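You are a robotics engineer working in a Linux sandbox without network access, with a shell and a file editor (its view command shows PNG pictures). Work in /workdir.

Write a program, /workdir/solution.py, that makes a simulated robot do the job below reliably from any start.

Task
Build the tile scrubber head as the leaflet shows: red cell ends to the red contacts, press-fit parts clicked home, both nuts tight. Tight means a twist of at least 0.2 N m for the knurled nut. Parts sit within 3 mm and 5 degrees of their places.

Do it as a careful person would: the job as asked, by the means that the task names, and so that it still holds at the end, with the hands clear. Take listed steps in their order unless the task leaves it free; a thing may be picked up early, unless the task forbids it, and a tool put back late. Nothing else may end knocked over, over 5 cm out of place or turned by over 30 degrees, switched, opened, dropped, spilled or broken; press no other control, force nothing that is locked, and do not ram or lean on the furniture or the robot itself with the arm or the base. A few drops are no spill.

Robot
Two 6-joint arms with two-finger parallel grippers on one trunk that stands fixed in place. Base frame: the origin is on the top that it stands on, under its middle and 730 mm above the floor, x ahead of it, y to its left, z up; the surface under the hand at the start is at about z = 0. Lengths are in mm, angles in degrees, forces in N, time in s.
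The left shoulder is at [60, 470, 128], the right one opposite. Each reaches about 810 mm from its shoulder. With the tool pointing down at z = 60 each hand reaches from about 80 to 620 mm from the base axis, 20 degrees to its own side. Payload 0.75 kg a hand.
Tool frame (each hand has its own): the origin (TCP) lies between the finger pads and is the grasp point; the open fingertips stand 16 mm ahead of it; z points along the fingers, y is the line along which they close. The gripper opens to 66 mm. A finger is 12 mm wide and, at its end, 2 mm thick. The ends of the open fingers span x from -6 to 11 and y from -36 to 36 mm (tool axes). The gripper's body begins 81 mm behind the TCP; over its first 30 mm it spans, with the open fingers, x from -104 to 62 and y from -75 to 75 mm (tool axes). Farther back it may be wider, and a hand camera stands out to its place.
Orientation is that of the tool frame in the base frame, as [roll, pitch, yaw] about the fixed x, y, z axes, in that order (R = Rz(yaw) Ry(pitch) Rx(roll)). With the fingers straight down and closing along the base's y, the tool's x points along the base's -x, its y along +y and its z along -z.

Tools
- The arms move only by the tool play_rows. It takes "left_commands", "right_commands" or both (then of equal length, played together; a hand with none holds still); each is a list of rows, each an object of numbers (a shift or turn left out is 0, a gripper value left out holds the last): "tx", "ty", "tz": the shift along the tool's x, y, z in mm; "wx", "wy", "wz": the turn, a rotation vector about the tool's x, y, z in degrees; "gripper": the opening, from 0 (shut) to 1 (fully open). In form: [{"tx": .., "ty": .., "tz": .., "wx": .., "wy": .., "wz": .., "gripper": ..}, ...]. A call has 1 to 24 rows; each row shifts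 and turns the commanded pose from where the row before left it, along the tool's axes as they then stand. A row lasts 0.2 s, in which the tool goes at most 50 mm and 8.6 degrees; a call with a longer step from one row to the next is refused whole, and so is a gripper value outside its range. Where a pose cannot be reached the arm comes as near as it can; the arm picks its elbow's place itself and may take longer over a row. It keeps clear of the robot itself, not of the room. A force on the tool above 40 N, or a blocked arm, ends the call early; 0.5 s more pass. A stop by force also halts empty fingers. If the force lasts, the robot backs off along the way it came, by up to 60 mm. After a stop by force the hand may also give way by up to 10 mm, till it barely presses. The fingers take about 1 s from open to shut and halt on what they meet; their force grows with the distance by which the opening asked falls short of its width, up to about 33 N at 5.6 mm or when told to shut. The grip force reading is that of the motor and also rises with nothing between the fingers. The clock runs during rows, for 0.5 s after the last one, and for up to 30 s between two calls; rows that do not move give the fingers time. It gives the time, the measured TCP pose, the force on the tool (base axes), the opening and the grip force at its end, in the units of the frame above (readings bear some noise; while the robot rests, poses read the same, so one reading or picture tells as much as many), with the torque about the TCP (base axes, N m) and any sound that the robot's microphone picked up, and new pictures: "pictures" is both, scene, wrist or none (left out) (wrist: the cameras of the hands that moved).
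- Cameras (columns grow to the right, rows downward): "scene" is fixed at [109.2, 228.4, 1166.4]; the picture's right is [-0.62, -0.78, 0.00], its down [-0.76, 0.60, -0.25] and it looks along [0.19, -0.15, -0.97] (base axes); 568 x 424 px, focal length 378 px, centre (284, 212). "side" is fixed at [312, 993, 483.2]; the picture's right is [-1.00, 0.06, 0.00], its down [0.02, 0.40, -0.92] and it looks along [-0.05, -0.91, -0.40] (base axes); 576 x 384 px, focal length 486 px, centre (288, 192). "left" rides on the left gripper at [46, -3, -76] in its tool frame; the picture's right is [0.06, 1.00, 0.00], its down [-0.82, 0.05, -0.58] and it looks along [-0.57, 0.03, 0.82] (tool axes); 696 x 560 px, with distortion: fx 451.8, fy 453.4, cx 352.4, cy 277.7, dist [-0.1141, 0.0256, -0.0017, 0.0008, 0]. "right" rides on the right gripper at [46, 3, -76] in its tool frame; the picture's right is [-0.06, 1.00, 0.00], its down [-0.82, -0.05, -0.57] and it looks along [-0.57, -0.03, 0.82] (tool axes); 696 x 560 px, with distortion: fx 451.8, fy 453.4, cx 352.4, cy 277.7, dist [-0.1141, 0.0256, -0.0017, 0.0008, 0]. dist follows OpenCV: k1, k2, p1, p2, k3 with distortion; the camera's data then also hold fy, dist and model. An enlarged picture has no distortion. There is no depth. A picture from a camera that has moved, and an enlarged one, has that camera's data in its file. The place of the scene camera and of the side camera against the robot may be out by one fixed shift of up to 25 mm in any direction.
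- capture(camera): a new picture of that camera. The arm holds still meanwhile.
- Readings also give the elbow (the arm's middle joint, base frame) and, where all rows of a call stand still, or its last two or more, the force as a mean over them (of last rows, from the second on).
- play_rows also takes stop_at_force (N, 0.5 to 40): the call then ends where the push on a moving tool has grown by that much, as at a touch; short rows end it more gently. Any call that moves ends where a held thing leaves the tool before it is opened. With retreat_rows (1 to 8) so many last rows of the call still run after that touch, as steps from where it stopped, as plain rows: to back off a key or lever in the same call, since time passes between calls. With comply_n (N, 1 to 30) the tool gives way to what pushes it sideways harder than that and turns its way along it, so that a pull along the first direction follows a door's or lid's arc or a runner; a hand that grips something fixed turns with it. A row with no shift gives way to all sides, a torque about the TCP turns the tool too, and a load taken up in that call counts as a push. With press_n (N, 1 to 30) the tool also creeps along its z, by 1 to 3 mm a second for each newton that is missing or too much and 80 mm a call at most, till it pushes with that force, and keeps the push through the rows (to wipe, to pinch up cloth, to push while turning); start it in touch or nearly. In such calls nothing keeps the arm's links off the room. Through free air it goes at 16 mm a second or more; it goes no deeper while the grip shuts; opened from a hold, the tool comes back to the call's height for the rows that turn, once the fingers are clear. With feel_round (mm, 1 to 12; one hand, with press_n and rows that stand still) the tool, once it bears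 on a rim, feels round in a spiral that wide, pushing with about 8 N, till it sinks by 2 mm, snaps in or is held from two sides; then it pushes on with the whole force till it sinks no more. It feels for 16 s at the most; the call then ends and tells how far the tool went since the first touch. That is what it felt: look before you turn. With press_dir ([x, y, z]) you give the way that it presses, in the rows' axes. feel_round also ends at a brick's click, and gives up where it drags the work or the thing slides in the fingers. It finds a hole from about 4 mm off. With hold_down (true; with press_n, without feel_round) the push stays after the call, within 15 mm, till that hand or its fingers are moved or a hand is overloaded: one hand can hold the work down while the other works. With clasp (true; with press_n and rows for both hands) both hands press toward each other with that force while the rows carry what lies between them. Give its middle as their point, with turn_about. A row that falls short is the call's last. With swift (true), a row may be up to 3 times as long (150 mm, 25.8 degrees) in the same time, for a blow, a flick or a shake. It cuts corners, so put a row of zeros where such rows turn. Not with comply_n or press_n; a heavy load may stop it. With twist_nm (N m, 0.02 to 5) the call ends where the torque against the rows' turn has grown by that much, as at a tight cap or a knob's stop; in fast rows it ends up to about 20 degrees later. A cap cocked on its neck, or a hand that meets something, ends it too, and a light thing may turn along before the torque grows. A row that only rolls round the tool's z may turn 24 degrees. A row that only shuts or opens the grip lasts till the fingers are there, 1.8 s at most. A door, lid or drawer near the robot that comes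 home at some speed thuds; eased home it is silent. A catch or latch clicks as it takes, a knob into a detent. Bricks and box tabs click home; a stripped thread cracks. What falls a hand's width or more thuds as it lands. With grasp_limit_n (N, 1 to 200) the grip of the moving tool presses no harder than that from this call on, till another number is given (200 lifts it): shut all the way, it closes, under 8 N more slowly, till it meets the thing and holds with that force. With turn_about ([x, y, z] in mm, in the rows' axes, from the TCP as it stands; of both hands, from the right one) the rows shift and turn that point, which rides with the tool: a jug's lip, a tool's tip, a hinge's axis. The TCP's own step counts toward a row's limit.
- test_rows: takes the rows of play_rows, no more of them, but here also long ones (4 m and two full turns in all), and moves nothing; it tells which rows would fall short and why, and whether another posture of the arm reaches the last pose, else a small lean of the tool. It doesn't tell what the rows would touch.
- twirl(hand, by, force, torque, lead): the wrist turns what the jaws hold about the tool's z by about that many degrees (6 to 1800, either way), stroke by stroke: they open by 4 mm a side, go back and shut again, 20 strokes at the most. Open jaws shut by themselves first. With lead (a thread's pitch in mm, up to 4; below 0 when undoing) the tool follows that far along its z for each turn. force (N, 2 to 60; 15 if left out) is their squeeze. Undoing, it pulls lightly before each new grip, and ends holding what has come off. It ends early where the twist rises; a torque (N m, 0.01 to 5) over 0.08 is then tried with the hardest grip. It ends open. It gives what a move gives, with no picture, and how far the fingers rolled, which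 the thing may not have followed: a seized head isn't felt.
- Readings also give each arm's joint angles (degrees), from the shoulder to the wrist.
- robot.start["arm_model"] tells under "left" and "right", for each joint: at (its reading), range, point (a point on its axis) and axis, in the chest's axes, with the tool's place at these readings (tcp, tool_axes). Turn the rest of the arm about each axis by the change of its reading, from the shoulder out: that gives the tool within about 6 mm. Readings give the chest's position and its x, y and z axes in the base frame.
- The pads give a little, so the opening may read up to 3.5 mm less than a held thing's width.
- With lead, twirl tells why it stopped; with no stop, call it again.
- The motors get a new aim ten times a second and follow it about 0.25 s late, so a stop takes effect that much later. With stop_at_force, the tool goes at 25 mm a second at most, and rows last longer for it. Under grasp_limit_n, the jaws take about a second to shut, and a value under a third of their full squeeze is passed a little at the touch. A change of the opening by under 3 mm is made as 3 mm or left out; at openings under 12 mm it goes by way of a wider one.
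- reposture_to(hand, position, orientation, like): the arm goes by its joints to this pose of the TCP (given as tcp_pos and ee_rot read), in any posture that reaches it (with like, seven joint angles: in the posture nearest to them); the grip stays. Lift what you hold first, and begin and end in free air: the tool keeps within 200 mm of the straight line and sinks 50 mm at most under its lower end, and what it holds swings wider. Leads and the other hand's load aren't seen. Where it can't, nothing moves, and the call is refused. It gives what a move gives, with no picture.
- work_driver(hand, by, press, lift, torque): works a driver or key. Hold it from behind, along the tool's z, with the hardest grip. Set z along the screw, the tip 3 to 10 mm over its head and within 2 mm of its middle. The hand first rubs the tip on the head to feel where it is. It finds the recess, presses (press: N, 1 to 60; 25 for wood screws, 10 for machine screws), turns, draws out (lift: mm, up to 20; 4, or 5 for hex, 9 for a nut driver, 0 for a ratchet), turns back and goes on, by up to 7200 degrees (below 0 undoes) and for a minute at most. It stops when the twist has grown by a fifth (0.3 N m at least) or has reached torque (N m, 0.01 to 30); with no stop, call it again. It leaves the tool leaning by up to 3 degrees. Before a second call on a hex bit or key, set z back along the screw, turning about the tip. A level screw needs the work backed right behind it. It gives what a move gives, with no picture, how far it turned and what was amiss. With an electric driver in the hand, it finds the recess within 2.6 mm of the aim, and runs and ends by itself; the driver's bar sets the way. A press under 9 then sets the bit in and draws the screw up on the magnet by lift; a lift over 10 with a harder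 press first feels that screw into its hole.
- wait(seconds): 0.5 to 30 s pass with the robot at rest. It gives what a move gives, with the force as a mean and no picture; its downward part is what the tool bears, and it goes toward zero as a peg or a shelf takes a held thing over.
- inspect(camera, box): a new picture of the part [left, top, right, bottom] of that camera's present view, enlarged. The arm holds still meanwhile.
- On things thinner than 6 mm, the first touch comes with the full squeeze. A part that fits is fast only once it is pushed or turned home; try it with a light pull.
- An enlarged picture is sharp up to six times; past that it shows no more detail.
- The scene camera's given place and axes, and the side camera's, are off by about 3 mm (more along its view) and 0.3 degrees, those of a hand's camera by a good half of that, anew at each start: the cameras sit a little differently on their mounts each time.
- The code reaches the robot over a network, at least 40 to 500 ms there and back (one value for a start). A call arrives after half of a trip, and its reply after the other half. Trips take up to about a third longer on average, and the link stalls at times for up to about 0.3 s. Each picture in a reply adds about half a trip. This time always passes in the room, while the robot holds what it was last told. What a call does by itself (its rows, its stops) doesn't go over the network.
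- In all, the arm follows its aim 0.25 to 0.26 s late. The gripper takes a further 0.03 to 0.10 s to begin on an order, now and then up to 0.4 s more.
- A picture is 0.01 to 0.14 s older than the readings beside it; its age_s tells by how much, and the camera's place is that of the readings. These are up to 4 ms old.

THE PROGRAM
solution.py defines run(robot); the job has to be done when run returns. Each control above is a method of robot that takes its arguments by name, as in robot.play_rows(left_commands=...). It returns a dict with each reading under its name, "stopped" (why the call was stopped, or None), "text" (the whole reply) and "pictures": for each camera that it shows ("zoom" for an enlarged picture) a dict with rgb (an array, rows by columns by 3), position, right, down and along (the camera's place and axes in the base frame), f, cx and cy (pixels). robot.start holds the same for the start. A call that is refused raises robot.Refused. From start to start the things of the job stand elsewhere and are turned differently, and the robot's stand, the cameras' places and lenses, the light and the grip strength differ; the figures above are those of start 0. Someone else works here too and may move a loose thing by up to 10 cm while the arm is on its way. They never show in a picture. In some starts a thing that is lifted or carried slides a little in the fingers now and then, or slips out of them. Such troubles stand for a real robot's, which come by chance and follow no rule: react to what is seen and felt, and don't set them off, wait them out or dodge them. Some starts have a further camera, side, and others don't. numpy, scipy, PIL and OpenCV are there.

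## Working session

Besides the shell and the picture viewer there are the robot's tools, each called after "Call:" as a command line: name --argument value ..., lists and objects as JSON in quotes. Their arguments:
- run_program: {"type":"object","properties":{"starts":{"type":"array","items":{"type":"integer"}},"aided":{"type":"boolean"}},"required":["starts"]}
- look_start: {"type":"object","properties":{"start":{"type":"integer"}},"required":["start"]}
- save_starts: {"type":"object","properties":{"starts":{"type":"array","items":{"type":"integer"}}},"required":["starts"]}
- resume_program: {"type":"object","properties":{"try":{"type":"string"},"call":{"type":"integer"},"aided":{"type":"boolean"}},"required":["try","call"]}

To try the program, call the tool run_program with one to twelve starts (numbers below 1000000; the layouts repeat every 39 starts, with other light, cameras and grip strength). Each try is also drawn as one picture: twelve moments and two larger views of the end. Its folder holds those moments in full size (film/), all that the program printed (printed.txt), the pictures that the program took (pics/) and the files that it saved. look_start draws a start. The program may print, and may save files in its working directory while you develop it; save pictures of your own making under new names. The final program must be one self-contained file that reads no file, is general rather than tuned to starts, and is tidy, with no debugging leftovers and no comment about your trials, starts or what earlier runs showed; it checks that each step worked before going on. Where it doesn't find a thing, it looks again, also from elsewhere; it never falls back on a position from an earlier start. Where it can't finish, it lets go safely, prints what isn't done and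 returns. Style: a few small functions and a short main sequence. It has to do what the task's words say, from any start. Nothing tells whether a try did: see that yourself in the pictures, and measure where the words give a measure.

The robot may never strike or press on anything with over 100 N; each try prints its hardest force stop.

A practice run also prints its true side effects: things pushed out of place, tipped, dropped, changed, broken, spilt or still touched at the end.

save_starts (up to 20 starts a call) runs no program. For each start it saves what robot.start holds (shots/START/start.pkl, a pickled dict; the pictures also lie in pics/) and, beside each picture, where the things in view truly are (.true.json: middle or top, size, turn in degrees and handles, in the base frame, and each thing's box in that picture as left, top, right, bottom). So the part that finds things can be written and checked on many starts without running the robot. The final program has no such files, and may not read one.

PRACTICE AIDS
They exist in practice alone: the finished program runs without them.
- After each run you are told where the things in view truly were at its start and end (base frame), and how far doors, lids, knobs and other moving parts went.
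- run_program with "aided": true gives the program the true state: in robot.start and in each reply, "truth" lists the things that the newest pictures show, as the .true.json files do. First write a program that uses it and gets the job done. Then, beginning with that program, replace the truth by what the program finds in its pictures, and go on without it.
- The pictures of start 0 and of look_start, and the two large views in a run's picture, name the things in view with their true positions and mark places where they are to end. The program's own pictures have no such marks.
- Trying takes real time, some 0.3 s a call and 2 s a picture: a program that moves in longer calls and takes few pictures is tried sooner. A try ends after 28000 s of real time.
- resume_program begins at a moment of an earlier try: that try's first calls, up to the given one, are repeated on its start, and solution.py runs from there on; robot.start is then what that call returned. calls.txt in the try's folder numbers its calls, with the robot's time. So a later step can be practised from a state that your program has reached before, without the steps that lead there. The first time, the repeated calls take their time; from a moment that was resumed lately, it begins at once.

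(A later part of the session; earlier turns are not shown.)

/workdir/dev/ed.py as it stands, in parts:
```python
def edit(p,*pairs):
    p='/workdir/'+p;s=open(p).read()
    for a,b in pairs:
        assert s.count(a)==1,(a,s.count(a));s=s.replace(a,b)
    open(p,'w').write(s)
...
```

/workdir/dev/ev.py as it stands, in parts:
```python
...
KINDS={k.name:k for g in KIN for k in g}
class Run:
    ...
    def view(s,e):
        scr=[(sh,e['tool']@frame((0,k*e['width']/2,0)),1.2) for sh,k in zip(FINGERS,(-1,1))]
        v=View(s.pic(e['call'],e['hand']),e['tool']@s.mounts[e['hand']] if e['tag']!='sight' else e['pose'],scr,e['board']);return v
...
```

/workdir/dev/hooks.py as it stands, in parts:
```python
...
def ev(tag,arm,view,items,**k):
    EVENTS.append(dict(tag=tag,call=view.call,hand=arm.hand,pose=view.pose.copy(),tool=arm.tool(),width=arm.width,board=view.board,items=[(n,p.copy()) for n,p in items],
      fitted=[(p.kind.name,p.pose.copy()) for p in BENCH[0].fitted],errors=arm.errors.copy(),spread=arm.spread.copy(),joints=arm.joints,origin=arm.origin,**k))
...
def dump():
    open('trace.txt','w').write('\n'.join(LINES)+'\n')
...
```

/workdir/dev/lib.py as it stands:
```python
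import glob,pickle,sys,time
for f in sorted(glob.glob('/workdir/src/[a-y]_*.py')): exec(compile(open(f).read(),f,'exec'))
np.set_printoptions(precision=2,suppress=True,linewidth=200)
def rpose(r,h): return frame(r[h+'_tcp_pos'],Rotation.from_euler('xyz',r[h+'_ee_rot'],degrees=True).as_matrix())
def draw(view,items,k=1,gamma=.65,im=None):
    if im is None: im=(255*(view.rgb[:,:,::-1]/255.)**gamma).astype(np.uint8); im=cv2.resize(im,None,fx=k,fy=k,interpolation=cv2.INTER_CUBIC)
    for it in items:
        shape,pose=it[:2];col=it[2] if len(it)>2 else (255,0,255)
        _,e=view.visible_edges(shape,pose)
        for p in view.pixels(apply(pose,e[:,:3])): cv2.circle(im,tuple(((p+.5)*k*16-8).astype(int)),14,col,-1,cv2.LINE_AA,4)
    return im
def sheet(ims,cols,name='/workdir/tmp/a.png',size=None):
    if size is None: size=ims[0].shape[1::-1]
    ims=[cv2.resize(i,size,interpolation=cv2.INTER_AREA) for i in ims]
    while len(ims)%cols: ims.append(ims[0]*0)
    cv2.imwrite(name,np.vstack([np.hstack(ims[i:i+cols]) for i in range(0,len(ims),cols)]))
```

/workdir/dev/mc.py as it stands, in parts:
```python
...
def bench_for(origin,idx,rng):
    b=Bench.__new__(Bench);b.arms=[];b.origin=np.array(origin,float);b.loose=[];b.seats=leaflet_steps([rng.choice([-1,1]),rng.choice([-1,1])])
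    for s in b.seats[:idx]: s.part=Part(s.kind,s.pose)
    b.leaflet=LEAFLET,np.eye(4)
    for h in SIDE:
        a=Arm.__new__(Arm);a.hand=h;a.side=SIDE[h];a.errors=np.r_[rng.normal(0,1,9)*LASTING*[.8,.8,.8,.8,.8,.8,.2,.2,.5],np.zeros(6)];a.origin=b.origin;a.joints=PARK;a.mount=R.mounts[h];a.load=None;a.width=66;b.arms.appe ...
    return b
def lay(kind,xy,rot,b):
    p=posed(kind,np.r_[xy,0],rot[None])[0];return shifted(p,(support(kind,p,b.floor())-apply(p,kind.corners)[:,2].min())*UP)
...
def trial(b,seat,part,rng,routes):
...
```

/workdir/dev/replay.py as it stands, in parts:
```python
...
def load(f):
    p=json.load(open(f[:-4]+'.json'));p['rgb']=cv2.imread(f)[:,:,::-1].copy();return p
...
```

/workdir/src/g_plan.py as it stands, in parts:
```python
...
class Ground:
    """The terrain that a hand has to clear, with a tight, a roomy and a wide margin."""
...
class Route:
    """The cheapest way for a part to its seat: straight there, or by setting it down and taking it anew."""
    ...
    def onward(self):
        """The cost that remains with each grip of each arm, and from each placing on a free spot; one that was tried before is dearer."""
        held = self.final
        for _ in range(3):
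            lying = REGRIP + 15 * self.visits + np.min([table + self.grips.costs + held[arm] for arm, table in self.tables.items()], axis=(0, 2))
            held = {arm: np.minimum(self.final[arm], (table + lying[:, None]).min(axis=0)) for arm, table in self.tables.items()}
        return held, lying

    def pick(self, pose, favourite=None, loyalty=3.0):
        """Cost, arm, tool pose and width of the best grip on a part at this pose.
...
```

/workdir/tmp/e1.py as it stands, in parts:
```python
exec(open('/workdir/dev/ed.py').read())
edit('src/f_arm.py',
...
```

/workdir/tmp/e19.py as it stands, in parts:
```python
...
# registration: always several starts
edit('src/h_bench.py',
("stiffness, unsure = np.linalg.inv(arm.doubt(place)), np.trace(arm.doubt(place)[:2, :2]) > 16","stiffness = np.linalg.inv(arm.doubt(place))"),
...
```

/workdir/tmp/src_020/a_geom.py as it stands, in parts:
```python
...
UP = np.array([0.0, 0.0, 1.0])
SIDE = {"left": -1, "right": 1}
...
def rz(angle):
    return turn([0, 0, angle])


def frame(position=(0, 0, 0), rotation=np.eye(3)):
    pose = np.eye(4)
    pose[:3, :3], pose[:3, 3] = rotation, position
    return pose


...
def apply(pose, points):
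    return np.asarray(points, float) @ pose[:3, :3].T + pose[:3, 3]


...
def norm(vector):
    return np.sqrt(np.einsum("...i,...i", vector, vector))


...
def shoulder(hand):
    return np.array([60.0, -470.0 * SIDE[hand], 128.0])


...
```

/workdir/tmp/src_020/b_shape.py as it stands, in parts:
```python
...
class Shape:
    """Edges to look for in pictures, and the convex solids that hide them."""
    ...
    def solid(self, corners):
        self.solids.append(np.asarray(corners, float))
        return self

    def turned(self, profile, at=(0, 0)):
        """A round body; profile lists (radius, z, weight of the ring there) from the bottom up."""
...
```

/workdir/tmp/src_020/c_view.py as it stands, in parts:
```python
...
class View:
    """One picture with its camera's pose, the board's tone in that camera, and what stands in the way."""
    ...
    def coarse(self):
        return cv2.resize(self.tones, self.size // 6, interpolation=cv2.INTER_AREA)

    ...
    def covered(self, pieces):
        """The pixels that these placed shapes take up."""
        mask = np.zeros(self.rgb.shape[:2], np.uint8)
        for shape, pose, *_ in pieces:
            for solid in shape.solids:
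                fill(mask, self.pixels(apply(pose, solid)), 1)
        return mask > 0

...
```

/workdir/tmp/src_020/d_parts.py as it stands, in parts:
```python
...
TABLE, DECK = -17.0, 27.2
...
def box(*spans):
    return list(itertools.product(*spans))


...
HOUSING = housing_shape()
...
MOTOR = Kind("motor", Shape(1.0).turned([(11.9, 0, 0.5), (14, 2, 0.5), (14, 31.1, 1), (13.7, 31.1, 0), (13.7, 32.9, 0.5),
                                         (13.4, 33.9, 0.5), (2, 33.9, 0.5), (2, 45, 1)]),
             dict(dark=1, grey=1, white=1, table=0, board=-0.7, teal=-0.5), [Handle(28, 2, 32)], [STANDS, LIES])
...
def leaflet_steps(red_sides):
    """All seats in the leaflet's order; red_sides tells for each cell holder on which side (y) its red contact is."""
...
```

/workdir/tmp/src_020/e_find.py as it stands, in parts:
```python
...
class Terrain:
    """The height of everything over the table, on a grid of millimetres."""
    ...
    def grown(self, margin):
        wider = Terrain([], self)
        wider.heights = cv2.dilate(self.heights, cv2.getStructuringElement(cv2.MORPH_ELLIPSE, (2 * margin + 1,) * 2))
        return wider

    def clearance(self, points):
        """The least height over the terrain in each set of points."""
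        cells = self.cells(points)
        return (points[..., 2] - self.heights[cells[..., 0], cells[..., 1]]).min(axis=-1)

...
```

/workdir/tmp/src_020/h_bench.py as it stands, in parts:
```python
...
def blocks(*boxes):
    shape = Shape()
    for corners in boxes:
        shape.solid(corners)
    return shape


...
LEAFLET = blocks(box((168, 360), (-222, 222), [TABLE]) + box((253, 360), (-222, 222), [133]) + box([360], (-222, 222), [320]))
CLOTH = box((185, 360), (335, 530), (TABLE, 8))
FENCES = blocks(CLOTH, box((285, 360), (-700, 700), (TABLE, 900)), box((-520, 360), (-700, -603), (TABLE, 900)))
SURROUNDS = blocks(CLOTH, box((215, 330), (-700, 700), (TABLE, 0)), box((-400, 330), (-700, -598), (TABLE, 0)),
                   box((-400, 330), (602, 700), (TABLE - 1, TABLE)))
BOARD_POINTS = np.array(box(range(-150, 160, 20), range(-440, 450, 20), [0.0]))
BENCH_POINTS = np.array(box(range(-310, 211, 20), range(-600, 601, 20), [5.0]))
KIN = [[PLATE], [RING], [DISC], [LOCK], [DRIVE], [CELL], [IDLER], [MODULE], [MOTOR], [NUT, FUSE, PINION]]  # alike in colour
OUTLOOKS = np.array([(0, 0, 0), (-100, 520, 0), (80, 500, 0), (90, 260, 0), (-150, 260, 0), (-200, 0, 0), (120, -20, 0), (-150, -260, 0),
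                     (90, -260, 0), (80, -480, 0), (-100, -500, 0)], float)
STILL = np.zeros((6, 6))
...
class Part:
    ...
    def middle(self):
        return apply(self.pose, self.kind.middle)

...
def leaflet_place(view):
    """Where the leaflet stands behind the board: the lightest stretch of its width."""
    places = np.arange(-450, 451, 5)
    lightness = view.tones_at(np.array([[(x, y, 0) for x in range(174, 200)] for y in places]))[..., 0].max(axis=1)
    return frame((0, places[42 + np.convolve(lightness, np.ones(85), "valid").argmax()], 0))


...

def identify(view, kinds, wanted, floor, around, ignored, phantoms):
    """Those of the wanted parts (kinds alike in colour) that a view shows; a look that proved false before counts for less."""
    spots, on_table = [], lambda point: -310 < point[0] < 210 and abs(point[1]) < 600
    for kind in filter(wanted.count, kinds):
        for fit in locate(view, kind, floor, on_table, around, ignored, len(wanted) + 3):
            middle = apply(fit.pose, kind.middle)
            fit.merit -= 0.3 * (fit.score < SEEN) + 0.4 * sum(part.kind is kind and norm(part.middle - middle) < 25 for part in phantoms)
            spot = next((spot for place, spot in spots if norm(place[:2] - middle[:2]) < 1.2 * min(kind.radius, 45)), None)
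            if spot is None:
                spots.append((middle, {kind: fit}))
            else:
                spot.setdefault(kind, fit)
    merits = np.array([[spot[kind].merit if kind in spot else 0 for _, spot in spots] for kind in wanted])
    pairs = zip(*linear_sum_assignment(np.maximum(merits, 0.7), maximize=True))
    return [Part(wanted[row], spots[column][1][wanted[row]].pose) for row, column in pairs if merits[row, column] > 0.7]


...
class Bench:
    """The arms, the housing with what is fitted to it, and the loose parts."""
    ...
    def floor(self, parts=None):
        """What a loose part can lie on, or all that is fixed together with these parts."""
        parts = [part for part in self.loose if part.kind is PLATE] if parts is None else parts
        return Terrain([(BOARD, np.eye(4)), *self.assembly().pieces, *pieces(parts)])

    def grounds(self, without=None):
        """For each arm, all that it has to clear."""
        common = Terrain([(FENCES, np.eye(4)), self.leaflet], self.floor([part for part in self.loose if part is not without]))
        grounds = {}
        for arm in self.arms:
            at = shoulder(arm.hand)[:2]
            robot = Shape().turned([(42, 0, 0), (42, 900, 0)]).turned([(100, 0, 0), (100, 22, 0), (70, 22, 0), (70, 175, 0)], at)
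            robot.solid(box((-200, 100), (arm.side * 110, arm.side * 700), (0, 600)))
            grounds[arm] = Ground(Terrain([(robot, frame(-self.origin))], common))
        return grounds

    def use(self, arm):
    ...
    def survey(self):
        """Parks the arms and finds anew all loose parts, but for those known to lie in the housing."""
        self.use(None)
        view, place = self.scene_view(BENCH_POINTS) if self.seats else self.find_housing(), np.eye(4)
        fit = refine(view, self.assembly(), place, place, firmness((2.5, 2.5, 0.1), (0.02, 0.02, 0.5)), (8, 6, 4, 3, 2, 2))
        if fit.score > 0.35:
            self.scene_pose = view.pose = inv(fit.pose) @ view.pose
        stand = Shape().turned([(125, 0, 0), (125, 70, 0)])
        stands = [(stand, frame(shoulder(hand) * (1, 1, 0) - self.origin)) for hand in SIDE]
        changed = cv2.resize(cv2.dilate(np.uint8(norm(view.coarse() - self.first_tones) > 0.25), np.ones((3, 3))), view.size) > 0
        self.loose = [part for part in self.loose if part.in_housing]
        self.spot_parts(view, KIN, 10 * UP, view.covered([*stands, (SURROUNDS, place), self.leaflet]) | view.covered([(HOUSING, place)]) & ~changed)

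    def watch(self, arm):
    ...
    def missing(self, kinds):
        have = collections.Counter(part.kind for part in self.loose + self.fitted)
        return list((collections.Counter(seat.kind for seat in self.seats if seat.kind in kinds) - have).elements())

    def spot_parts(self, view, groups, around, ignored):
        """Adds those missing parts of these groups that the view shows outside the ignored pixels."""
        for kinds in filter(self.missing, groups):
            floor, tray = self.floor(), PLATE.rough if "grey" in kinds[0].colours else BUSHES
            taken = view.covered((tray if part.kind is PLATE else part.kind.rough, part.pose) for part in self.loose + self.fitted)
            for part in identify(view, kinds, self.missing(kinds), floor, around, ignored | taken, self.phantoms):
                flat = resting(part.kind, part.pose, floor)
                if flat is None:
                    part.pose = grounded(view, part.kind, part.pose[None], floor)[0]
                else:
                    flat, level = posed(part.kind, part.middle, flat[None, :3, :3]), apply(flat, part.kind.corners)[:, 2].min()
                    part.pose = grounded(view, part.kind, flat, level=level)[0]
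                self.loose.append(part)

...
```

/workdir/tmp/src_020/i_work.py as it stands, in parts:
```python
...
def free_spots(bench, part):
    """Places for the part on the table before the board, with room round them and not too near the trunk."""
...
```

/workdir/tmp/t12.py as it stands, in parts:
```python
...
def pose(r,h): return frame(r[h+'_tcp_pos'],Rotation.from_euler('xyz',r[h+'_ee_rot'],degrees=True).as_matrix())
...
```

```bash
cd /workdir && sleep 100; cat tmp/m1.txt | cut -c1-170; cat dev/hooks.py | cut -c1-220 | head -90
```

```text
missing []
12 014_start12 19 15s 
     0 fuse [135.  25.   7.] r23(w26 c33)>T90/22 r52(w20 c15)>SEAT37 
     2 motor [129. 431.  14.] l15(w28 c21)>T90/14 r60(w28 c13)>SEAT29
13 016_start13 18 14s 
     0 fuse [143. 132.   7.] l15(w20 c25)>T90/12 l52(w20 c15)>SEAT37 7:none
14 016_start14 19 19s 
     0 fuse [135.  19.   7.] l20(w20 c32)>T90/1 l52(w20 c15)>SEAT36 
     2 motor [ 74. 401.  14.] l60(w28 c12)>SEAT29 
     11 knurled nut [-202.  -36.  -10.] r38(w26 c29)>T90/52 r60(w26 c11)>SEAT29 
     12 knurled nut [-174. -231.   -4.] r60(w26 c14)>SEAT32
15 017_start15 19 19s 
     7 pinion [166. 467.  -7.] l15(w17 c27)>T90/2 l60(w17 c16)>SEAT33
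16 016_start16 19 11s 
     0 fuse [-53. 157.   7.] l8(w20 c25)>T90/7 l52(w20 c16)>SEAT38
17 016_start17 18 15s 
     0 fuse [144.  36.   7.] l15(w20 c26)>T90/16 l52(w20 c15)>SEAT40 2:none 
     11 knurled nut [-171.  -36.   -4.] r8(w26 c18)>T90/6 r60(w26 c11)>SEAT33 
     12 knurled nut [-201. -242.  -10.] r38(w26 c31)>T90/53 r52(w26 c13)>SEAT38
18 017_start18 19 14s 
     0 fuse [135.  30.   7.] l15(w20 c26)>T90/16 l52(w20 c16)>SEAT37 
     2 motor [159. 352.  14.] l7(w28 c20)>T90/9 l60(w28 c12)>SEAT28
19 014_start19 19 15s 
     0 fuse [136. 110.   7.] l8(w20 c26)>T90/9 l52(w20 c17)>SEAT37

# ======== development hooks
import pickle,time,traceback
np.set_printoptions(precision=1,suppress=True,linewidth=200)
WALL=[];CALLS=[];EVENTS=[];LINES=[];NOW=[0.0];BENCH=[None];SCENES=[]
def say(*a): LINES.append('%4d %6.1f '%(len(CALLS),NOW[0])+' '.join(str(x) for x in a))
class Rec:
    def __init__(s,r): s.r=r;s.start=r.start;s.Refused=r.Refused
    def __getattr__(s,name):
        def call(**k):
            try: r=getattr(s.r,name)(**k)
            except s.Refused as e: say('REFUSED',name,str(e)[:300]);raise
            NOW[0]=r.get('time',NOW[0]);WALL.append(time.time())
            rec={a:b for a,b in r.items() if a!='pictures'};rec['pictures']={c:{a:b for a,b in p.items() if a!='rgb'} for c,p in (r.get('pictures') or {}).items()}
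            CALLS.append((name,k,rec))
            if r.get('stopped'): say('STOPPED',r['stopped'][:90])
            if 'out of reach' in r['text']: say('REACH')
            if r.get('heard'): say('HEARD',r['heard'])
            return r
        return call
def wrap(owner,name,after=None,before=None):
    f=owner[name] if isinstance(owner,dict) else getattr(owner,name)
    def g(*a,**k):
        c=before(*a,**k) if before else None
        try: r=f(*a,**k)
        except Exception as e:
            if not getattr(e,'said',0):
                say('SETBACK in',name,str(e)[:90]);e.said=1
                if not isinstance(e,Setback): say('ERROR',traceback.format_exc()[-900:])
            raise
        if after: after(r,c,*a,**k)
        return r
    if isinstance(owner,dict): owner[name]=g
    else: setattr(owner,name,g)
G=globals();LASTFIT=[None];LASTVIEW=[None]
def ev(tag,arm,view,items,**k):
    EVENTS.append(dict(tag=tag,call=view.call,hand=arm.hand,pose=view.pose.copy(),tool=arm.tool(),width=arm.width,board=view.board,items=[(n,p.copy()) for n,p in items],
      fitted=[(p.kind.name,p.pose.copy()) for p in BENCH[0].fitted],errors=arm.errors.copy(),spread=arm.spread.copy(),joints=arm.joints,origin=arm.origin,**k))
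def _hv(v,c,b,a): v.call=len(CALLS);LASTVIEW[0]=v
wrap(Bench,'hand_view',_hv)
def _sv(v,c,b,points):
    cv2.imwrite('scene_%d.png'%len(CALLS),v.rgb[:,:,::-1]);SCENES.append(dict(call=len(CALLS),f=v.focal[0],cx=v.centre[0]+.5,cy=v.centre[1]+.5,pose=v.pose.copy(),board=v.board))
wrap(Bench,'scene_view',_sv)
wrap(Arm,'learn',lambda r,c,a,fit,*x:LASTFIT.__setitem__(0,fit))
def _reg(r,c,b,a,v,w=None): say('  register',r,'s%.2f e%.0f'%(LASTFIT[0].score,LASTFIT[0].evidence) if r else '',gap(c,a.tool()));ev('register',a,v,[],ok=r,prior=c,load=a.load and (a.load.kind.name,a.tool()@a.hold))
wrap(Bench,'register',_reg,lambda b,a,v,w=None:a.tool())
FITS=[];REFS=[]
for n in ('track','recognise'): wrap(G,n,lambda r,c,*a,**k:FITS.append(r))
wrap(G,'polish',lambda r,c,*a,**k:REFS.append(r))
REF=[];wrap(G,'refine',lambda r,c,*a,**k:(REF.append(r),REF.__delitem__(slice(0,-4))))
def _watch(r,c,b,a):
    f=max(REF[-3:],key=lambda f:f.evidence);say('  watch s%.2f e%.0f'%(f.score,f.evidence),gap(c,a.tool()@a.hold));SCENES[-1].update(prior=c,fit=f.pose,tool=a.tool())
wrap(Bench,'watch',_watch,lambda b,a:a.tool()@a.hold)
def _sight(r,c,b,a,p,thorough):
    f=max(FITS,key=lambda f:f.merit+(f.score>SEEN));say('  sight',p.kind.name,r,'T' if thorough else '','m%.2f s%.2f'%(f.merit,f.score),'tilt %.0f'%tilt_of(p.pose),p.middle,'moved',p.middle-apply(c[0],p.kind.middle),'tur
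    ev('sight',a,LASTVIEW[0],[(p.kind.name,p.pose)],ok=r,prior=c[0],thorough=thorough,loose=[(q.kind.name,q.pose.copy()) for q in b.loose if q is not p])
wrap(Bench,'sight',_sight,lambda b,a,p,thorough:(p.pose.copy(),a.tool(),FITS.clear()))
def _hold(f,c,a,v,*x):
    P=a.tool()@a.hold;say('  hold s%.2f e%.0f'%(f.score,f.evidence),'slid',gap(c,a.hold),'at',P[:3,3],'ax',P[:2,2]*57.3,'F',np.array(a.reply.get(a.hand+'_contact_force')),'w%.1f'%a.width)
    ev('hold',a,v,[(a.load.kind.name,P)],prior=a.tool()@c,score=f.score)
wrap(G,'check_hold',_hold,lambda a,*x:a.hold.copy())
wrap(G,'check_way_round',lambda r,c,a,v:len(a.load.kind.rests)>1 and say('  flipped e%.0f'%REFS[-1].evidence,'FLIP' if c[:3,2]@a.hold[:3,2]<0 else ''),lambda a,v:a.hold.copy())
wrap(G,'approach',lambda r,c,b,p,route:say(' grip',r[0].hand,'w%.0f tooltilt %.0f'%(r[2],180-tilt_of(r[1])),'q',r[0].solve(r[1]).round()))
wrap(Route,'place',lambda r,c,route,a:say(' place','SEAT' if r[1] else 'STAGE tilt %.0f'%tilt_of(r[0]),'tooltilt %.0f'%(180-tilt_of(r[0]@inv(a.hold))),'q',a.solve(r[0]@inv(a.hold)).round()))
wrap(Arm,'stroke',lambda r,c,a,goal,point=(0,0,TIP),*x,**k:say('  stroke from',c,'to',apply(a.tool()-goal,point),gap(goal,a.tool())[3:]),lambda a,goal,point=(0,0,TIP),*x,**k:apply(a.tool()-goal,point))
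wrap(Arm,'dip',lambda r,c,a,depth,push,*x,**k:say('  dip %.1f push %d'%(depth,push),'went',a.tool()[:3,3]-c,'F',np.array(a.reply.get(a.hand+'_contact_force'))),lambda a,*x,**k:a.tool()[:3,3])
wrap(Arm,'let_go',lambda r,c,a,o,rise:say('  let go',o and round(o),'w%.1f'%a.width))
wrap(Arm,'roll',lambda r,c,a,angle,*x,**k:say('  roll %.0f'%angle,'J6 %.1f'%a.joints[5],'tip',apply(a.tool(),(0,0,TIP)),'w%.1f'%a.width,'M %.2f'%a.twist,'F',a.reply.get(a.hand+'_contact_force'),a.reply.get(a.hand+'_finge
wrap(G,'wiggle',lambda r,c,*x:say('  wiggle'))
wrap(G,'line_up',lambda r,c,*x:say(' lined up h %.1f'%r))
wrap(G,'measure',lambda r,c,*x:say('  off',r))
wrap(Arm,'set_fingers',lambda r,c,a,o:say('  fingers %.0f -> %.1f'%(o,a.width),'tip',apply(a.tool(),(PAD,0,TIP))))
def _seen(p,c,b,a,seat,*x):
    f=max(REFS,key=lambda f:f.evidence);say('  SEEN' if p else '  UNSEEN','s%.2f e%.0f'%(f.score,f.evidence),gap(seat.pose,matched(seat.kind,f.pose,seat.pose)));ev('seated',a,LASTVIEW[0],[(seat.kind.name,f.pose)],seat=se
wrap(G,'seen_at',_seen,lambda *a:REFS.clear())
wrap(G,'fit_part',None,lambda b,seat:say('PART',b.seats.index(seat),seat.kind.name,'cpu %.0f'%time.process_time()))
def _survey(r,c,b):
    say('survey origin',b.origin,'missing',[k.name for g in KIN for k in b.missing(g)],'inside',[p.kind.name for p in b.loose if p.in_housing],'scene moved',c is not None and gap(np.eye(4),c@inv(b.scene_pose)))
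    SCENES[-1].update(pose=b.scene_pose,loose=[(p.kind.name,p.pose.copy()) for p in b.loose],fitted=[(p.kind.name,p.pose.copy()) for p in b.fitted])
wrap(Bench,'survey',_survey,lambda b:b.scene_pose)
wrap(Bench,'overlook',lambda r,c,b,p,d:say('overlook',p,d,r.hand))
for n in ('pick','set_down','put_back','recover','enter','slide_home','tamp','insert','bring','screw_down','tighten','sight_nut','lift','withdraw'): wrap(G,n)
wrap(G,'tamp',None,lambda b,s:say(' TAMP'));wrap(G,'housing_moved',lambda r,c,*a:say('  housing moved',r))
wrap(Bench,'calibrate');wrap(Bench,'find')
def _init(r,c,b,robot): BENCH[0]=b
wrap(Bench,'__init__',_init)
_persist=persist;START=[None]
def dump():
    open('trace.txt','w').write('\n'.join(LINES)+'\n')
def persist(bench,step,*d,**k):
```

```bash
cd /workdir && for r in 42 49; do echo == $r; grep -nE "SETBACK|SURVEY|survey" runs/020_start$r/trace.txt | cut -c1-170 | head -14; done; python3 - <<'EOF'
__name__='x'
exec(open('/workdir/dev/ev.py').read())
R=Run('020:42')
print([(s['call'],list(s.keys())) for s in R.scenes][:4])
print([c[0] for c in R.calls[:25]])
print([(c[0],c[2]['time']) for c in R.calls[:25]])
EOF
```

```text
== 42
1:  14    5.4 survey origin [392.7   7.   17. ] missing [] inside [] scene moved False
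74:  68  174.5 SETBACK in dip stopped in row 2 (right hand): the force on the tool passed its limit at 40 N (the reading
87:  79  204.7 SETBACK in set_down the part slipped out of the fingers
89:  95  216.1 survey origin [392.7   7.   17. ] missing ['motor'] inside [] scene moved [-0.5 -0.1 -0.  -0.  -0.  -0.1]
100: 106  290.7 SETBACK in approach the part is not where it was seen
102: 122  311.7 survey origin [392.7   7.   17. ] missing ['motor'] inside [] scene moved [ 0.  0. -0. -0. -0.  0.]
107: 137  345.5 survey origin [392.7   7.   17. ] missing ['motor'] inside [] scene moved [ 0. -0. -0. -0. -0. -0.]
117: 146  413.9 SETBACK in approach the part is not where it was seen
119: 164  441.1 survey origin [392.7   7.   17. ] missing ['motor'] inside [] scene moved [ 0. -0. -0. -0. -0. -0.]
124: 179  470.5 survey origin [392.7   7.   17. ] missing ['motor'] inside [] scene moved [ 0. -0. -0. -0. -0. -0.]
137: 197  569.1 SETBACK in find the part is nowhere to be seen
139: 214  585.1 survey origin [392.7   7.   17. ] missing ['motor'] inside [] scene moved [ 0.  0. -0. -0. -0.  0.]
144: 229  616.6 survey origin [392.7   7.   17. ] missing ['motor'] inside [] scene moved [-0.  0. -0. -0. -0. -0.]
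157: 247  723.5 SETBACK in find the part is nowhere to be seen
== 49
1:  15    5.5 survey origin [395.9 -46.3  17. ] missing ['knurled nut'] inside [] scene moved False
43:  52  149.5 SETBACK in dip stopped in row 2 (left hand): the force on the tool passed its limit at 40 N (the readings
97:  99  293.9 SETBACK in line_up the part slipped out of the fingers
99: 117  309.4 survey origin [395.9 -46.3  17. ] missing ['motor', 'knurled nut'] inside [] scene moved [-0.5 -0.2  0.  -0.  -0.  -0.1]
104: 133  349.1 survey origin [395.9 -46.3  17. ] missing ['motor', 'knurled nut'] inside [] scene moved [-0. -0.  0. -0. -0. -0.]
109: 137  401.8 SETBACK in approach the part is not where it was seen
111: 155  420.3 survey origin [395.9 -46.3  17. ] missing ['motor', 'knurled nut'] inside [] scene moved [ 0. -0.  0. -0. -0. -0.]
116: 171  458.3 survey origin [395.9 -46.3  17. ] missing ['motor', 'knurled nut'] inside [] scene moved [ 0. -0.  0. -0. -0.  0.]
126: 182  538.9 SETBACK in approach the part is not where it was seen
128: 199  556.0 survey origin [395.9 -46.3  17. ] missing ['motor', 'knurled nut'] inside [] scene moved [ 0. -0.  0. -0. -0. -0.]
133: 215  591.6 survey origin [395.9 -46.3  17. ] missing ['motor', 'knurled nut'] inside [] scene moved [ 0.  0.  0. -0. -0.  0.]
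143: 226  679.8 SETBACK in approach the part is not where it was seen
145: 244  705.1 survey origin [395.9 -46.3  17. ] missing ['motor', 'knurled nut'] inside [] scene moved [-0. -0.  0. -0. -0. -0.]
150: 260  745.6 survey origin [395.9 -46.3  17. ] missing ['motor', 'knurled nut'] inside [] scene moved [-0. -0.  0. -0. -0. -0.]
[(14, ['call', 'f', 'cx', 'cy', 'pose', 'board', 'loose', 'fitted']), (95, ['call', 'f', 'cx', 'cy', 'pose', 'board', 'loose', 'fitted']), (122, ['call', 'f', 'cx', 'cy', 'pose', 'board', 'loose', 'fitted']), (137, ['call', 'f', 'cx', 'cy', 'pose', 'board', 'loose', 'fitted'])]
['reposture_to', 'reposture_to', 'capture', 'inspect', 'inspect', 'inspect', 'inspect', 'inspect', 'inspect', 'inspect', 'inspect', 'inspect', 'inspect', 'inspect', 'play_rows', 'play_rows', 'play_rows', 'play_rows', 'play_rows', 'play_rows', 'play_rows', 'play_rows', 'play_rows', 'play_rows', 'play_rows']Traceback (most recent call last):
  File "<stdin>", line 6, in <module>
KeyError: 'time'
```

```bash
cd /workdir && cat > tmp/e2.py <<'EOF'
exec(open('/workdir/dev/ed.py').read())
edit('src/h_bench.py',
('''SURROUNDS = blocks(CLOTH, box((215, 330), (-700, 700), (TABLE, 0)), box((-400, 330), (-700, -598), (TABLE, 0)),
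                   box((-400, 330), (602, 700), (TABLE - 1, TABLE)))
''','''SURROUNDS = blocks(CLOTH, box((215, 360), (-700, 700), (TABLE, 0)), box((-520, -330), (-700, 700), (TABLE, 0)),
                   box((-400, 330), (-700, -598), (TABLE, 0)), box((-400, 330), (602, 700), (TABLE - 1, TABLE)))
POLE = Shape().turned([(42, 0, 0), (42, 900, 0)])
STAND = Shape().turned([(100, 0, 0), (100, 22, 0), (70, 22, 0), (70, 175, 0)])
'''),
('box(range(-310, 211, 20), range(-600, 601, 20), [5.0])','box(range(-430, 291, 20), range(-600, 601, 20), [5.0])'),
('''(90, -260, 0), (80, -480, 0), (-100, -500, 0)], float)''','''(90, -260, 0), (80, -480, 0), (-100, -500, 0), (-290, -180, 0), (-290, 180, 0)], float)'''),
('''def identify(view, kinds, wanted, floor, around, ignored, phantoms):''','''def identify(view, kinds, wanted, floor, bounds, around, ignored, phantoms):'''),
('''lambda point: -310 < point[0] < 210 and abs(point[1]) < 600''','''lambda point: point[0] > -440 and point[1] < 600 and bounds.clearance(point[None] * (1, 1, 0)) > -50'''),
('''    def grounds(self, without=None):
        """For each arm, all that it has to clear."""
        common = Terrain([(FENCES, np.eye(4)), self.leaflet], self.floor([part for part in self.loose if part is not without]))
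        grounds = {}
        for arm in self.arms:
            at = shoulder(arm.hand)[:2]
            robot = Shape().turned([(42, 0, 0), (42, 900, 0)]).turned([(100, 0, 0), (100, 22, 0), (70, 22, 0), (70, 175, 0)], at)
            robot.solid(box((-200, 100), (arm.side * 110, arm.side * 700), (0, 600)))
            grounds[arm] = Ground(Terrain([(robot, frame(-self.origin))], common))
        return grounds
''','''    def stands(self, shape):
        return [(shape, frame(shoulder(hand) * (1, 1, 0) - self.origin)) for hand in SIDE]

    def fixtures(self):
        """What bounds the table, and what stands on it for good."""
        return [(FENCES, np.eye(4)), self.leaflet, (POLE, frame(-self.origin)), *self.stands(STAND)]

    def grounds(self, without=None):
        """For each arm, all that it has to clear, the other arm included."""
        common = Terrain(self.fixtures(), self.floor([part for part in self.loose if part is not without]))
        others = [blocks(box((-200, 100), (arm.side * 110, arm.side * 700), (0, 600))) for arm in self.arms]
        return {arm: Ground(Terrain([(other, frame(-self.origin))], common)) for arm, other in zip(self.arms, others)}
'''),
('''        """Parks the arms and finds anew all loose parts, but for those known to lie in the housing."""''',
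 '''        """Parks the arms and finds anew all loose parts outside the housing. In it and at the table's edges, only what has changed counts."""'''),
('''        stand = Shape().turned([(125, 0, 0), (125, 70, 0)])
        stands = [(stand, frame(shoulder(hand) * (1, 1, 0) - self.origin)) for hand in SIDE]
        changed = cv2.resize(cv2.dilate(np.uint8(norm(view.coarse() - self.first_tones) > 0.25), np.ones((3, 3))), view.size) > 0
        self.loose = [part for part in self.loose if part.in_housing]
        self.spot_parts(view, KIN, 10 * UP, view.covered([*stands, (SURROUNDS, place), self.leaflet]) | view.covered([(HOUSING, place)]) & ~changed)
''','''        changes = np.uint8(norm(view.coarse() - self.first_tones) > 0.25)
        unchanged = lambda shapes, size: view.covered(shapes) & (cv2.resize(cv2.dilate(changes, np.ones((size, size))), view.size) == 0)
        ignored = unchanged([(HOUSING, place)], 3) | unchanged([(SURROUNDS, place), self.leaflet], 7)
        self.loose = [part for part in self.loose if part.in_housing]
        self.spot_parts(view, KIN, 10 * UP, ignored | view.covered(self.stands(Shape().turned([(125, 0, 0), (125, 70, 0)]))))
'''),
('''            for part in identify(view, kinds, self.missing(kinds), floor, around, ignored | taken, self.phantoms):''',
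 '''            for part in identify(view, kinds, self.missing(kinds), floor, Terrain(self.fixtures()), around, ignored | taken, self.phantoms):'''),
)
EOF
python3 tmp/e2.py && cat > tmp/t51.py <<'EOF'
__name__='x'
exec(open('/workdir/dev/ev.py').read())
def sview(R,s): return View(dict(rgb=cv2.imread(R.dir+'/scene_%d.png'%s['call'])[:,:,::-1].copy(),f=s['f'],cx=s['cx'],cy=s['cy']),s['pose'],board=s['board'])
def bench_at(R,s):
    S=[x for x in R.scenes if 'loose' in x];v0=sview(R,S[0]);v=sview(R,s);v0.board=v.board
    b=Bench.__new__(Bench);b.arms=[];b.origin=R.events[0]['origin'];b.loose=[];b.phantoms=[];b.seats=leaflet_steps([-1,-1]);b.busy=None
    for st,(n,p) in zip(b.seats,s['fitted']): st.part=Part(KINDS[n],p)
    b.leaflet=LEAFLET,leaflet_place(v0);b.first_tones=v0.coarse();b.use=lambda a:None;b.scene_view=lambda p:v
    return b,v
_id=identify
def identify(view,kinds,wanted,floor,bounds,around,ignored,ph):
    global IGN
    if MOTOR in kinds: IGN=ignored
    return _id(view,kinds,wanted,floor,bounds,around,ignored,ph)
_loc=locate
def locate(view,kind,*a,**k):
    f=_loc(view,kind,*a,**k)
    if kind is MOTOR: print('   motor',' '.join('%s m%.2f s%.2f'%(apply(x.pose,kind.middle).round(),x.merit,x.score) for x in f))
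    return f
if sys.argv[0].endswith('t51.py'):
  ims=[]
  for a in sys.argv[1:]:
    n,s_,call=a.split(':');R=Run(n+':'+s_);s=[x for x in R.scenes if x['call']==int(call)][0]
    b,v=bench_at(R,s);t=time.time();b.survey()
    print(a,b.leaflet[1][1,3],'missing',[k.name for g in KIN for k in b.missing(g)],[(p.kind.name,p.middle.round()) for p in b.loose if p.kind is MOTOR or abs(p.middle[0]+50)>250],'%.0fs'%(time.time()-t))
    im=draw(v,[(p.kind.shape,p.pose) for p in b.loose]);im[IGN]=im[IGN]*.5+np.array([60,0,0]);ims.append(im)
  sheet(ims,2,size=(900,1000))
EOF
python3 tmp/t51.py 020:42:95 020:49:117 2>&1 | tail -20 | cut -c1-250
```

```text
   motor [229. 283.  -3.] m1.14 s0.45 [-325. -321.   -1.] m0.87 s0.36 [-345. -161.   -3.] m0.69 s0.25 [-399. -209.   -2.] m0.68 s0.24
020:42:95 45.0 missing [] [('motor', array([229., 283.,  -3.]))] 14s
   motor [-321.  156.   -2.] m1.45 s0.62 [43. 72. 69.] m0.48 s0.45 [ 70. -57.  83.] m0.42 s0.39 [ -72. -104.   82.] m-0.03 s0.26
020:49:117 -70.0 missing ['knurled nut'] [('motor', array([-321.,  156.,   -3.]))] 16s
```

View /workdir/tmp/a.png

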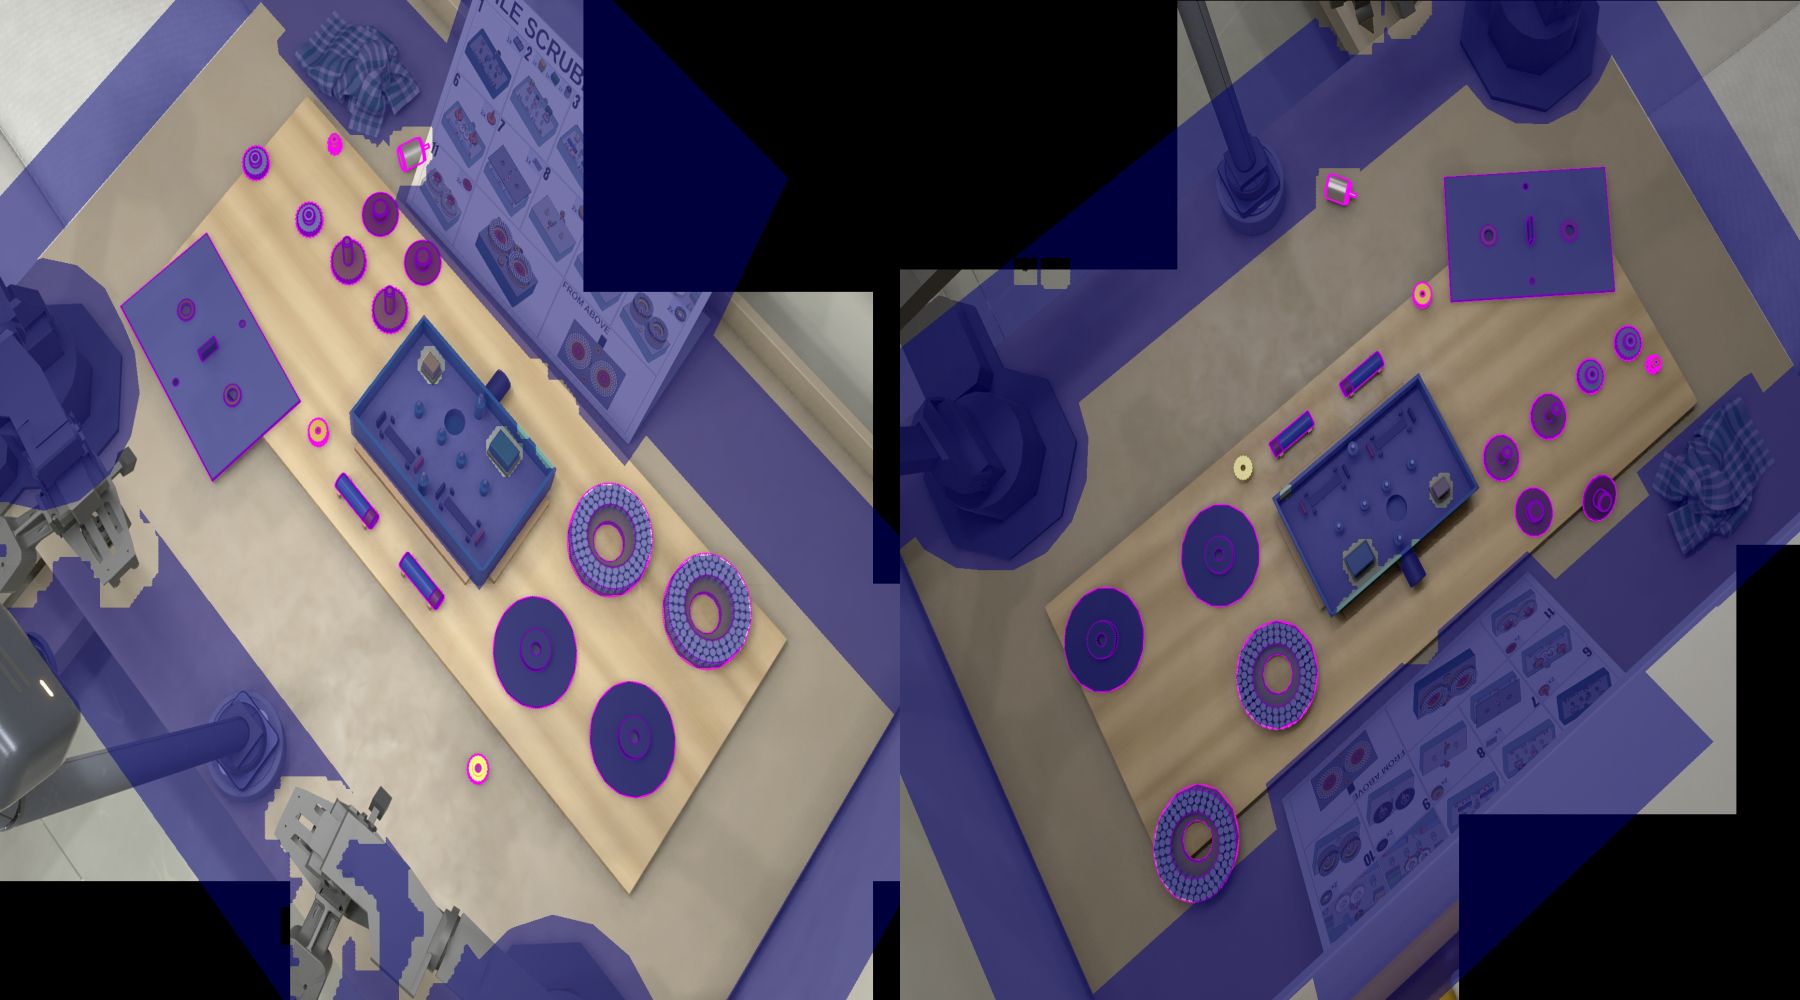

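```bash
cd /workdir && cat > tmp/t52.py <<'EOF'
exec(open('/workdir/dev/mc.py').read().split("if sys.argv[0].endswith")[0])
exec(open('/workdir/tmp/t51.py').read().split("exec(open('/workdir/dev/ev.py').read())")[1])
rng=np.random.default_rng(0)
for a in ('020:42:95','020:49:117'):
    n,s_,call=a.split(':');Rr=Run(n+':'+s_);s=[x for x in Rr.scenes if x['call']==int(call)][0]
    b,v=bench_at(Rr,s);b.survey();b.arms=bench_for(b.origin,0,rng).arms
    part=[p for p in b.loose if p.kind is MOTOR][0];print(part.middle,part.pose[:3,2]);p0=part.pose
    pickle.dump((b.origin,b.leaflet[1],[(p.kind.name,p.pose) for p in b.loose]),open('/workdir/tmp/w%s.pkl'%s_,'wb'))
    print(trial(b,b.seats[2],part,rng,{}))
EOF
python3 tmp/t52.py 2>&1 | tail | cut -c1-250
```

```text
   motor [229. 283.  -3.] m1.14 s0.45 [-325. -321.   -1.] m0.87 s0.36 [-345. -161.   -3.] m0.69 s0.25 [-399. -209.   -2.] m0.68 s0.24
[229.1  283.05  -3.  ] [ 0.92 -0.4   0.  ]
['l27(w28 c37)>T90/23', 'l47(w28 c16)>T0/45', 'l7(w28 c1)>SEAT6']
   motor [-321.  156.   -2.] m1.45 s0.62 [43. 72. 69.] m0.48 s0.45 [ 70. -57.  83.] m0.42 s0.39 [ -72. -104.   82.] m-0.03 s0.26
[-321.    156.16   -3.  ] [ 0.77  0.64 -0.  ]
['l60(w28 c13)>SEAT28']
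```

View /workdir/start0/pics/000_side.png

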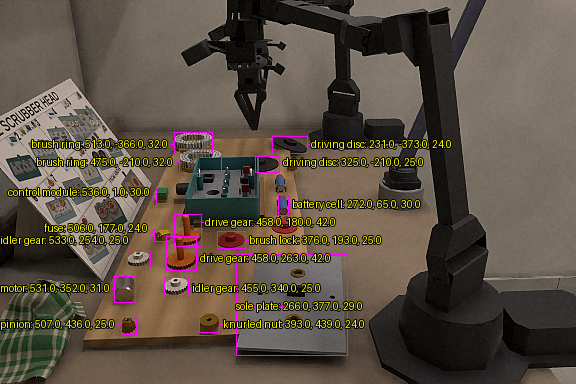

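```bash
cd /workdir && cat > tmp/t53.py <<'EOF'
exec(open('/workdir/dev/mc.py').read().split("if sys.argv[0].endswith")[0])
rng=np.random.default_rng(0);idx=int(sys.argv[1]);ri=int(sys.argv[2])
o,lf,loose=pickle.load(open('/workdir/tmp/w42.pkl','rb'))
b=bench_for(o,idx,rng);b.leaflet=LEAFLET,lf;seat=b.seats[idx];kind=seat.kind
b.loose=[];part=Part(kind,lay(kind,np.array([0,300.]),kind.rests[ri],b));b.loose=[part]
route=Route(seat,b.grounds(part),free_spots(b,part));on=route.onward();route.onward=lambda:on
bounds=Terrain(b.fixtures())
ys=range(580,-600,-40)
print('     '+''.join('%4d'%y for y in ys))
for x in (285,260,235,210,185,-175,-250,-300,-340,-380,-420):
    row=''
    for y in ys:
        if bounds.grown(14).clearance(np.array([[x,y,0.]]))<-3: row+='   .';continue
        c=[route.pick(lay(kind,np.array([x,y]),rz(a)@kind.rests[ri],b))[0] for a in rng.uniform(0,360,1)]
        row+='%4.0f'%c[0]
    print('%4d '%x+row,flush=True)
EOF
timeout 550 python3 tmp/t53.py 2 2 2>&1 | tail -14 | cut -c1-200; grep -n "^MOTOR\|^CELL\|^LOCK\|^NUT" -A5 src/d_parts.py | cut -c1-200 | head -40
```

```text
Traceback (most recent call last):
  File "/workdir/tmp/t53.py", line 5, in <module>
    b.loose=[];part=Part(kind,lay(kind,np.array([0,300.]),kind.rests[ri],b));b.loose=[part]
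                                                          ~~~~~~~~~~^^^^
IndexError: list index out of range
118:MOTOR = Kind("motor", Shape(1.0).turned([(11.9, 0, 0.5), (14, 2, 0.5), (14, 31.1, 1), (13.7, 31.1, 0), (13.7, 32.9, 0.5),
119-                                         (13.4, 33.9, 0.5), (2, 33.9, 0.5), (2, 45, 1)]),
120-             dict(dark=1, grey=1, white=1, table=0, board=-0.7, teal=-0.5), [Handle(28, 2, 32)], [STANDS, LIES])
121:CELL = Kind("cell", Shape(1.0).turned([(8.15, 0, 0.5), (9, 1, 0.5), (9, 52.9, 1), (9, 64.4, 0.5), (8.15, 65.4, 0.5)]),
122-            dict(blue=1, red=1), [Handle(18, 26.2, 39.2)], [LIES])
123-RED_END = np.array(box((-3, 0, 3), (-3, 0, 3), (56, 59, 62)))
124-IDLER = Kind("idler gear", gear_shapes(24, 17.1, 19.3, 0, 7.2, [(8.05, 7.2, 0.5), (8.05, 14.9, 1)], 3.28, 4.24), dict(white=1, grey=0.6, dark=0.3),
125-             [Handle(16, 7.2, 14.9), Handle(35, 0, 7.2, 0.8)], [STANDS, LIES, HEADS], teeth=24)
126-PINION = Kind("pinion", gear_shapes(12, 8.15, 9.95, 0, 8.3, [(6.45, 8.3, 0.5), (6.45, 16.1, 1)], 2.3, 3), dict(yellow=1),
--
133:NUT = Kind("knurled nut", gear_shapes(20, 12.7, 13.45, 4.1, 14.1, [(7.6, 0, 1), (7.6, 4.1, 0.5)], 3.3, 4.4), dict(yellow=1),
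134-           [Handle(25.8, 4.1, 14)], [STANDS, LIES, HEADS], teeth=20)
135-DISC = Kind("driving disc", Shape(2.5).turned([(54.3, 0, 0.5), (54.3, 5, 1), (19.6, 5, 0.7), (19.6, 16, 1)]).ring(6.75, 16.01),
136-            dict(dark=1), [Handle(39.5, 5, 16)], [STANDS])
137-RING = Kind("brush ring", ring_shape(), dict(white=1, yellow=1, grey=1, dark=0), [Handle(22, 8.5, 29, 0, frame((0, y, 0))) for y in (-42.9, 42.9)], [STANDS])
138:LOCK = Kind("brush lock", Shape(1.5).turned([(26, 0, 1), (26, 1.8, 1), (10.5, 1.8, 0.5), (10.5, 14.2, 0.5), (9.25, 16, 0.5)]),
139-            dict(red=1), [Handle(21, 1.8, 14.2)], [STANDS, HEADS])
140-
141-
142-class Seat:
143-    """A part's pose in the assembly, its way in from the mouth, the play there, how high it may seem after a light push, and if it clicks."""
```

```bash
cd /workdir && timeout 550 python3 tmp/t53.py 2 1 2>&1 | tail -14 | cut -c1-200
```

```text
      580 540 500 460 420 380 340 300 260 220 180 140 100  60  20 -20 -60-100-140-180-220-260-300-340-380-420-460-500-540-580
 285    .   .   .   .   .   .   .   .   .   .   .   .   .   .   .   .   .   .   .   .   .   .   .   .   .   .   .   .   .   .
 260   13   .   .   .   .   .   . inf   .   .   .   .   .   .   .   .   .   .   .   .  29  30  19  17  18  27  26  37 inf inf
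 235   12   .   .   .   .   .   . inf   .   .   .   .   .   .   .   .   .   .   .   .  34  17  18  16  22  21  15  25  18 inf
 210   11   .   .   .   .   .   .  17   .   .   .   .   .   .   .   .   .   .   .   .  25  21  16  22  21  21  20  21  33  12
 185   18   .   .   .   .   .   .  21   .   .   .   .   .   .   .   .   .   .   .   . inf  37  21  20  34  21  21  15  21  17
-175   14  20  15  22  15  19  15  18  18  11  15  18  12  23  18  18  23  16  25  25  11  21  26  14  14  15  31  15  27  18
-250   14   .   .   .   .  15  15  20  19  15  16  18  17  18  14  14  20  17  15  20  15  21  21  17  15   .   .   .   . inf
-300   15   .   .   .   .   .  21  20  14  12  18  19  13  19  13  23  19  18  19  15  21  14  22  24   .   .   .   .   .   .
-340  inf   .   .   .   .   .  22  14  14  15  18  12  11  11 inf   .  23  18  11  20  14  21  15  24   .   .   .   .   .   .
-380  inf   .   .   .   .   .  21  15  19  18  13  11  11  25   .   .   .  22  21  19  20  15  15  24   .   .   .   .   .   .
-420  inf inf   .   .   .  29  15  15  14  14  18  18  19  21   .   .  15  18  20  15  19  18  22  14  27   .   .   .   . inf
```

```bash
cd /workdir && tail -n +88 dev/hooks.py | cut -c1-260; cat dev/build.py; ls dev
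```

```text
def dump():
    open('trace.txt','w').write('\n'.join(LINES)+'\n')
def persist(bench,step,*d,**k):
    if step is fit_part and PLAN.get(START[0]) is not None and bench.seats.index(d[0]) not in PLAN[START[0]]: return True
    ok=_persist(bench,step,*d,tries=TRIES);dump()
    if not ok: say('GAVE UP')
    if not ok and step is fit_part and KEEP_GOING and bench.seats.index(d[0]) not in (8,9,10):
        return _persist(bench,lambda b:recover(b,False),tries=2)
    return ok
_run=run
def run(robot):
    key=np.r_[robot.start['left_tcp_pos'],robot.start['right_tcp_pos'],robot.start['pictures']['scene']['position']]
    START[0]=next((s for s,k in KEYS.items() if norm(key-k)<.3),None)
    try: _run(Rec(robot))
    except Exception: say(traceback.format_exc());print(traceback.format_exc()[-600:])
    finally:
        say('END cpu %.0f wall %.0f'%(time.process_time(),WALL[-1]-WALL[0]),[a.lags.round(2).tolist() for a in BENCH[0].arms]);dump()
        pickle.dump(dict(wall=WALL,calls=CALLS,events=EVENTS,scenes=SCENES,truth=robot.start.get('truth'),mounts={a.hand:a.mount for a in BENCH[0].arms}),open('log.pkl','wb'))
"""build.py [final] | build.py "{start:[seat indices]}" [extra.py]"""
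import glob,sys,pickle,numpy as np
parts=[open(f).read().strip('\n') for f in sorted(glob.glob('/workdir/src/[a-z]_*.py'))]
s='\n\n\n'.join(parts)+'\n'
if sys.argv[1]!='final':
    keys={}
    for f in glob.glob('/workdir/shots/*/start.pkl'):
        r=pickle.load(open(f,'rb'));keys[int(f.split('/')[-2])]=[float(x) for x in np.r_[r['left_tcp_pos'],r['right_tcp_pos'],r['pictures']['scene']['position']]]
    plan=eval(sys.argv[1])
    s+='\nKEYS=%r\nPLAN=%r\nKEEP_GOING=%r;TRIES=%d\n'%({k:v for k,v in keys.items() if k in plan},plan,bool(plan),4 if plan else 15)+open('/workdir/dev/hooks.py').read()
    for f in sys.argv[2:]: s+='\n'+open(f).read()
compile(s,'solution.py','exec');open('/workdir/solution.py','w').write(s);print(len(s.splitlines()),'lines')
base0.py
base1.py
build.py
colours.py
ed.py
ev.py
exp1.py
exp2.py
exp3.py
exp4.py
fake.py
fitlib.py
hooks.py
housing.py
lib.py
mc.py
mcl.py
parts.py
replay.py
tsight.py
tsurvey.py
x_press.py
x_tamp.py
```

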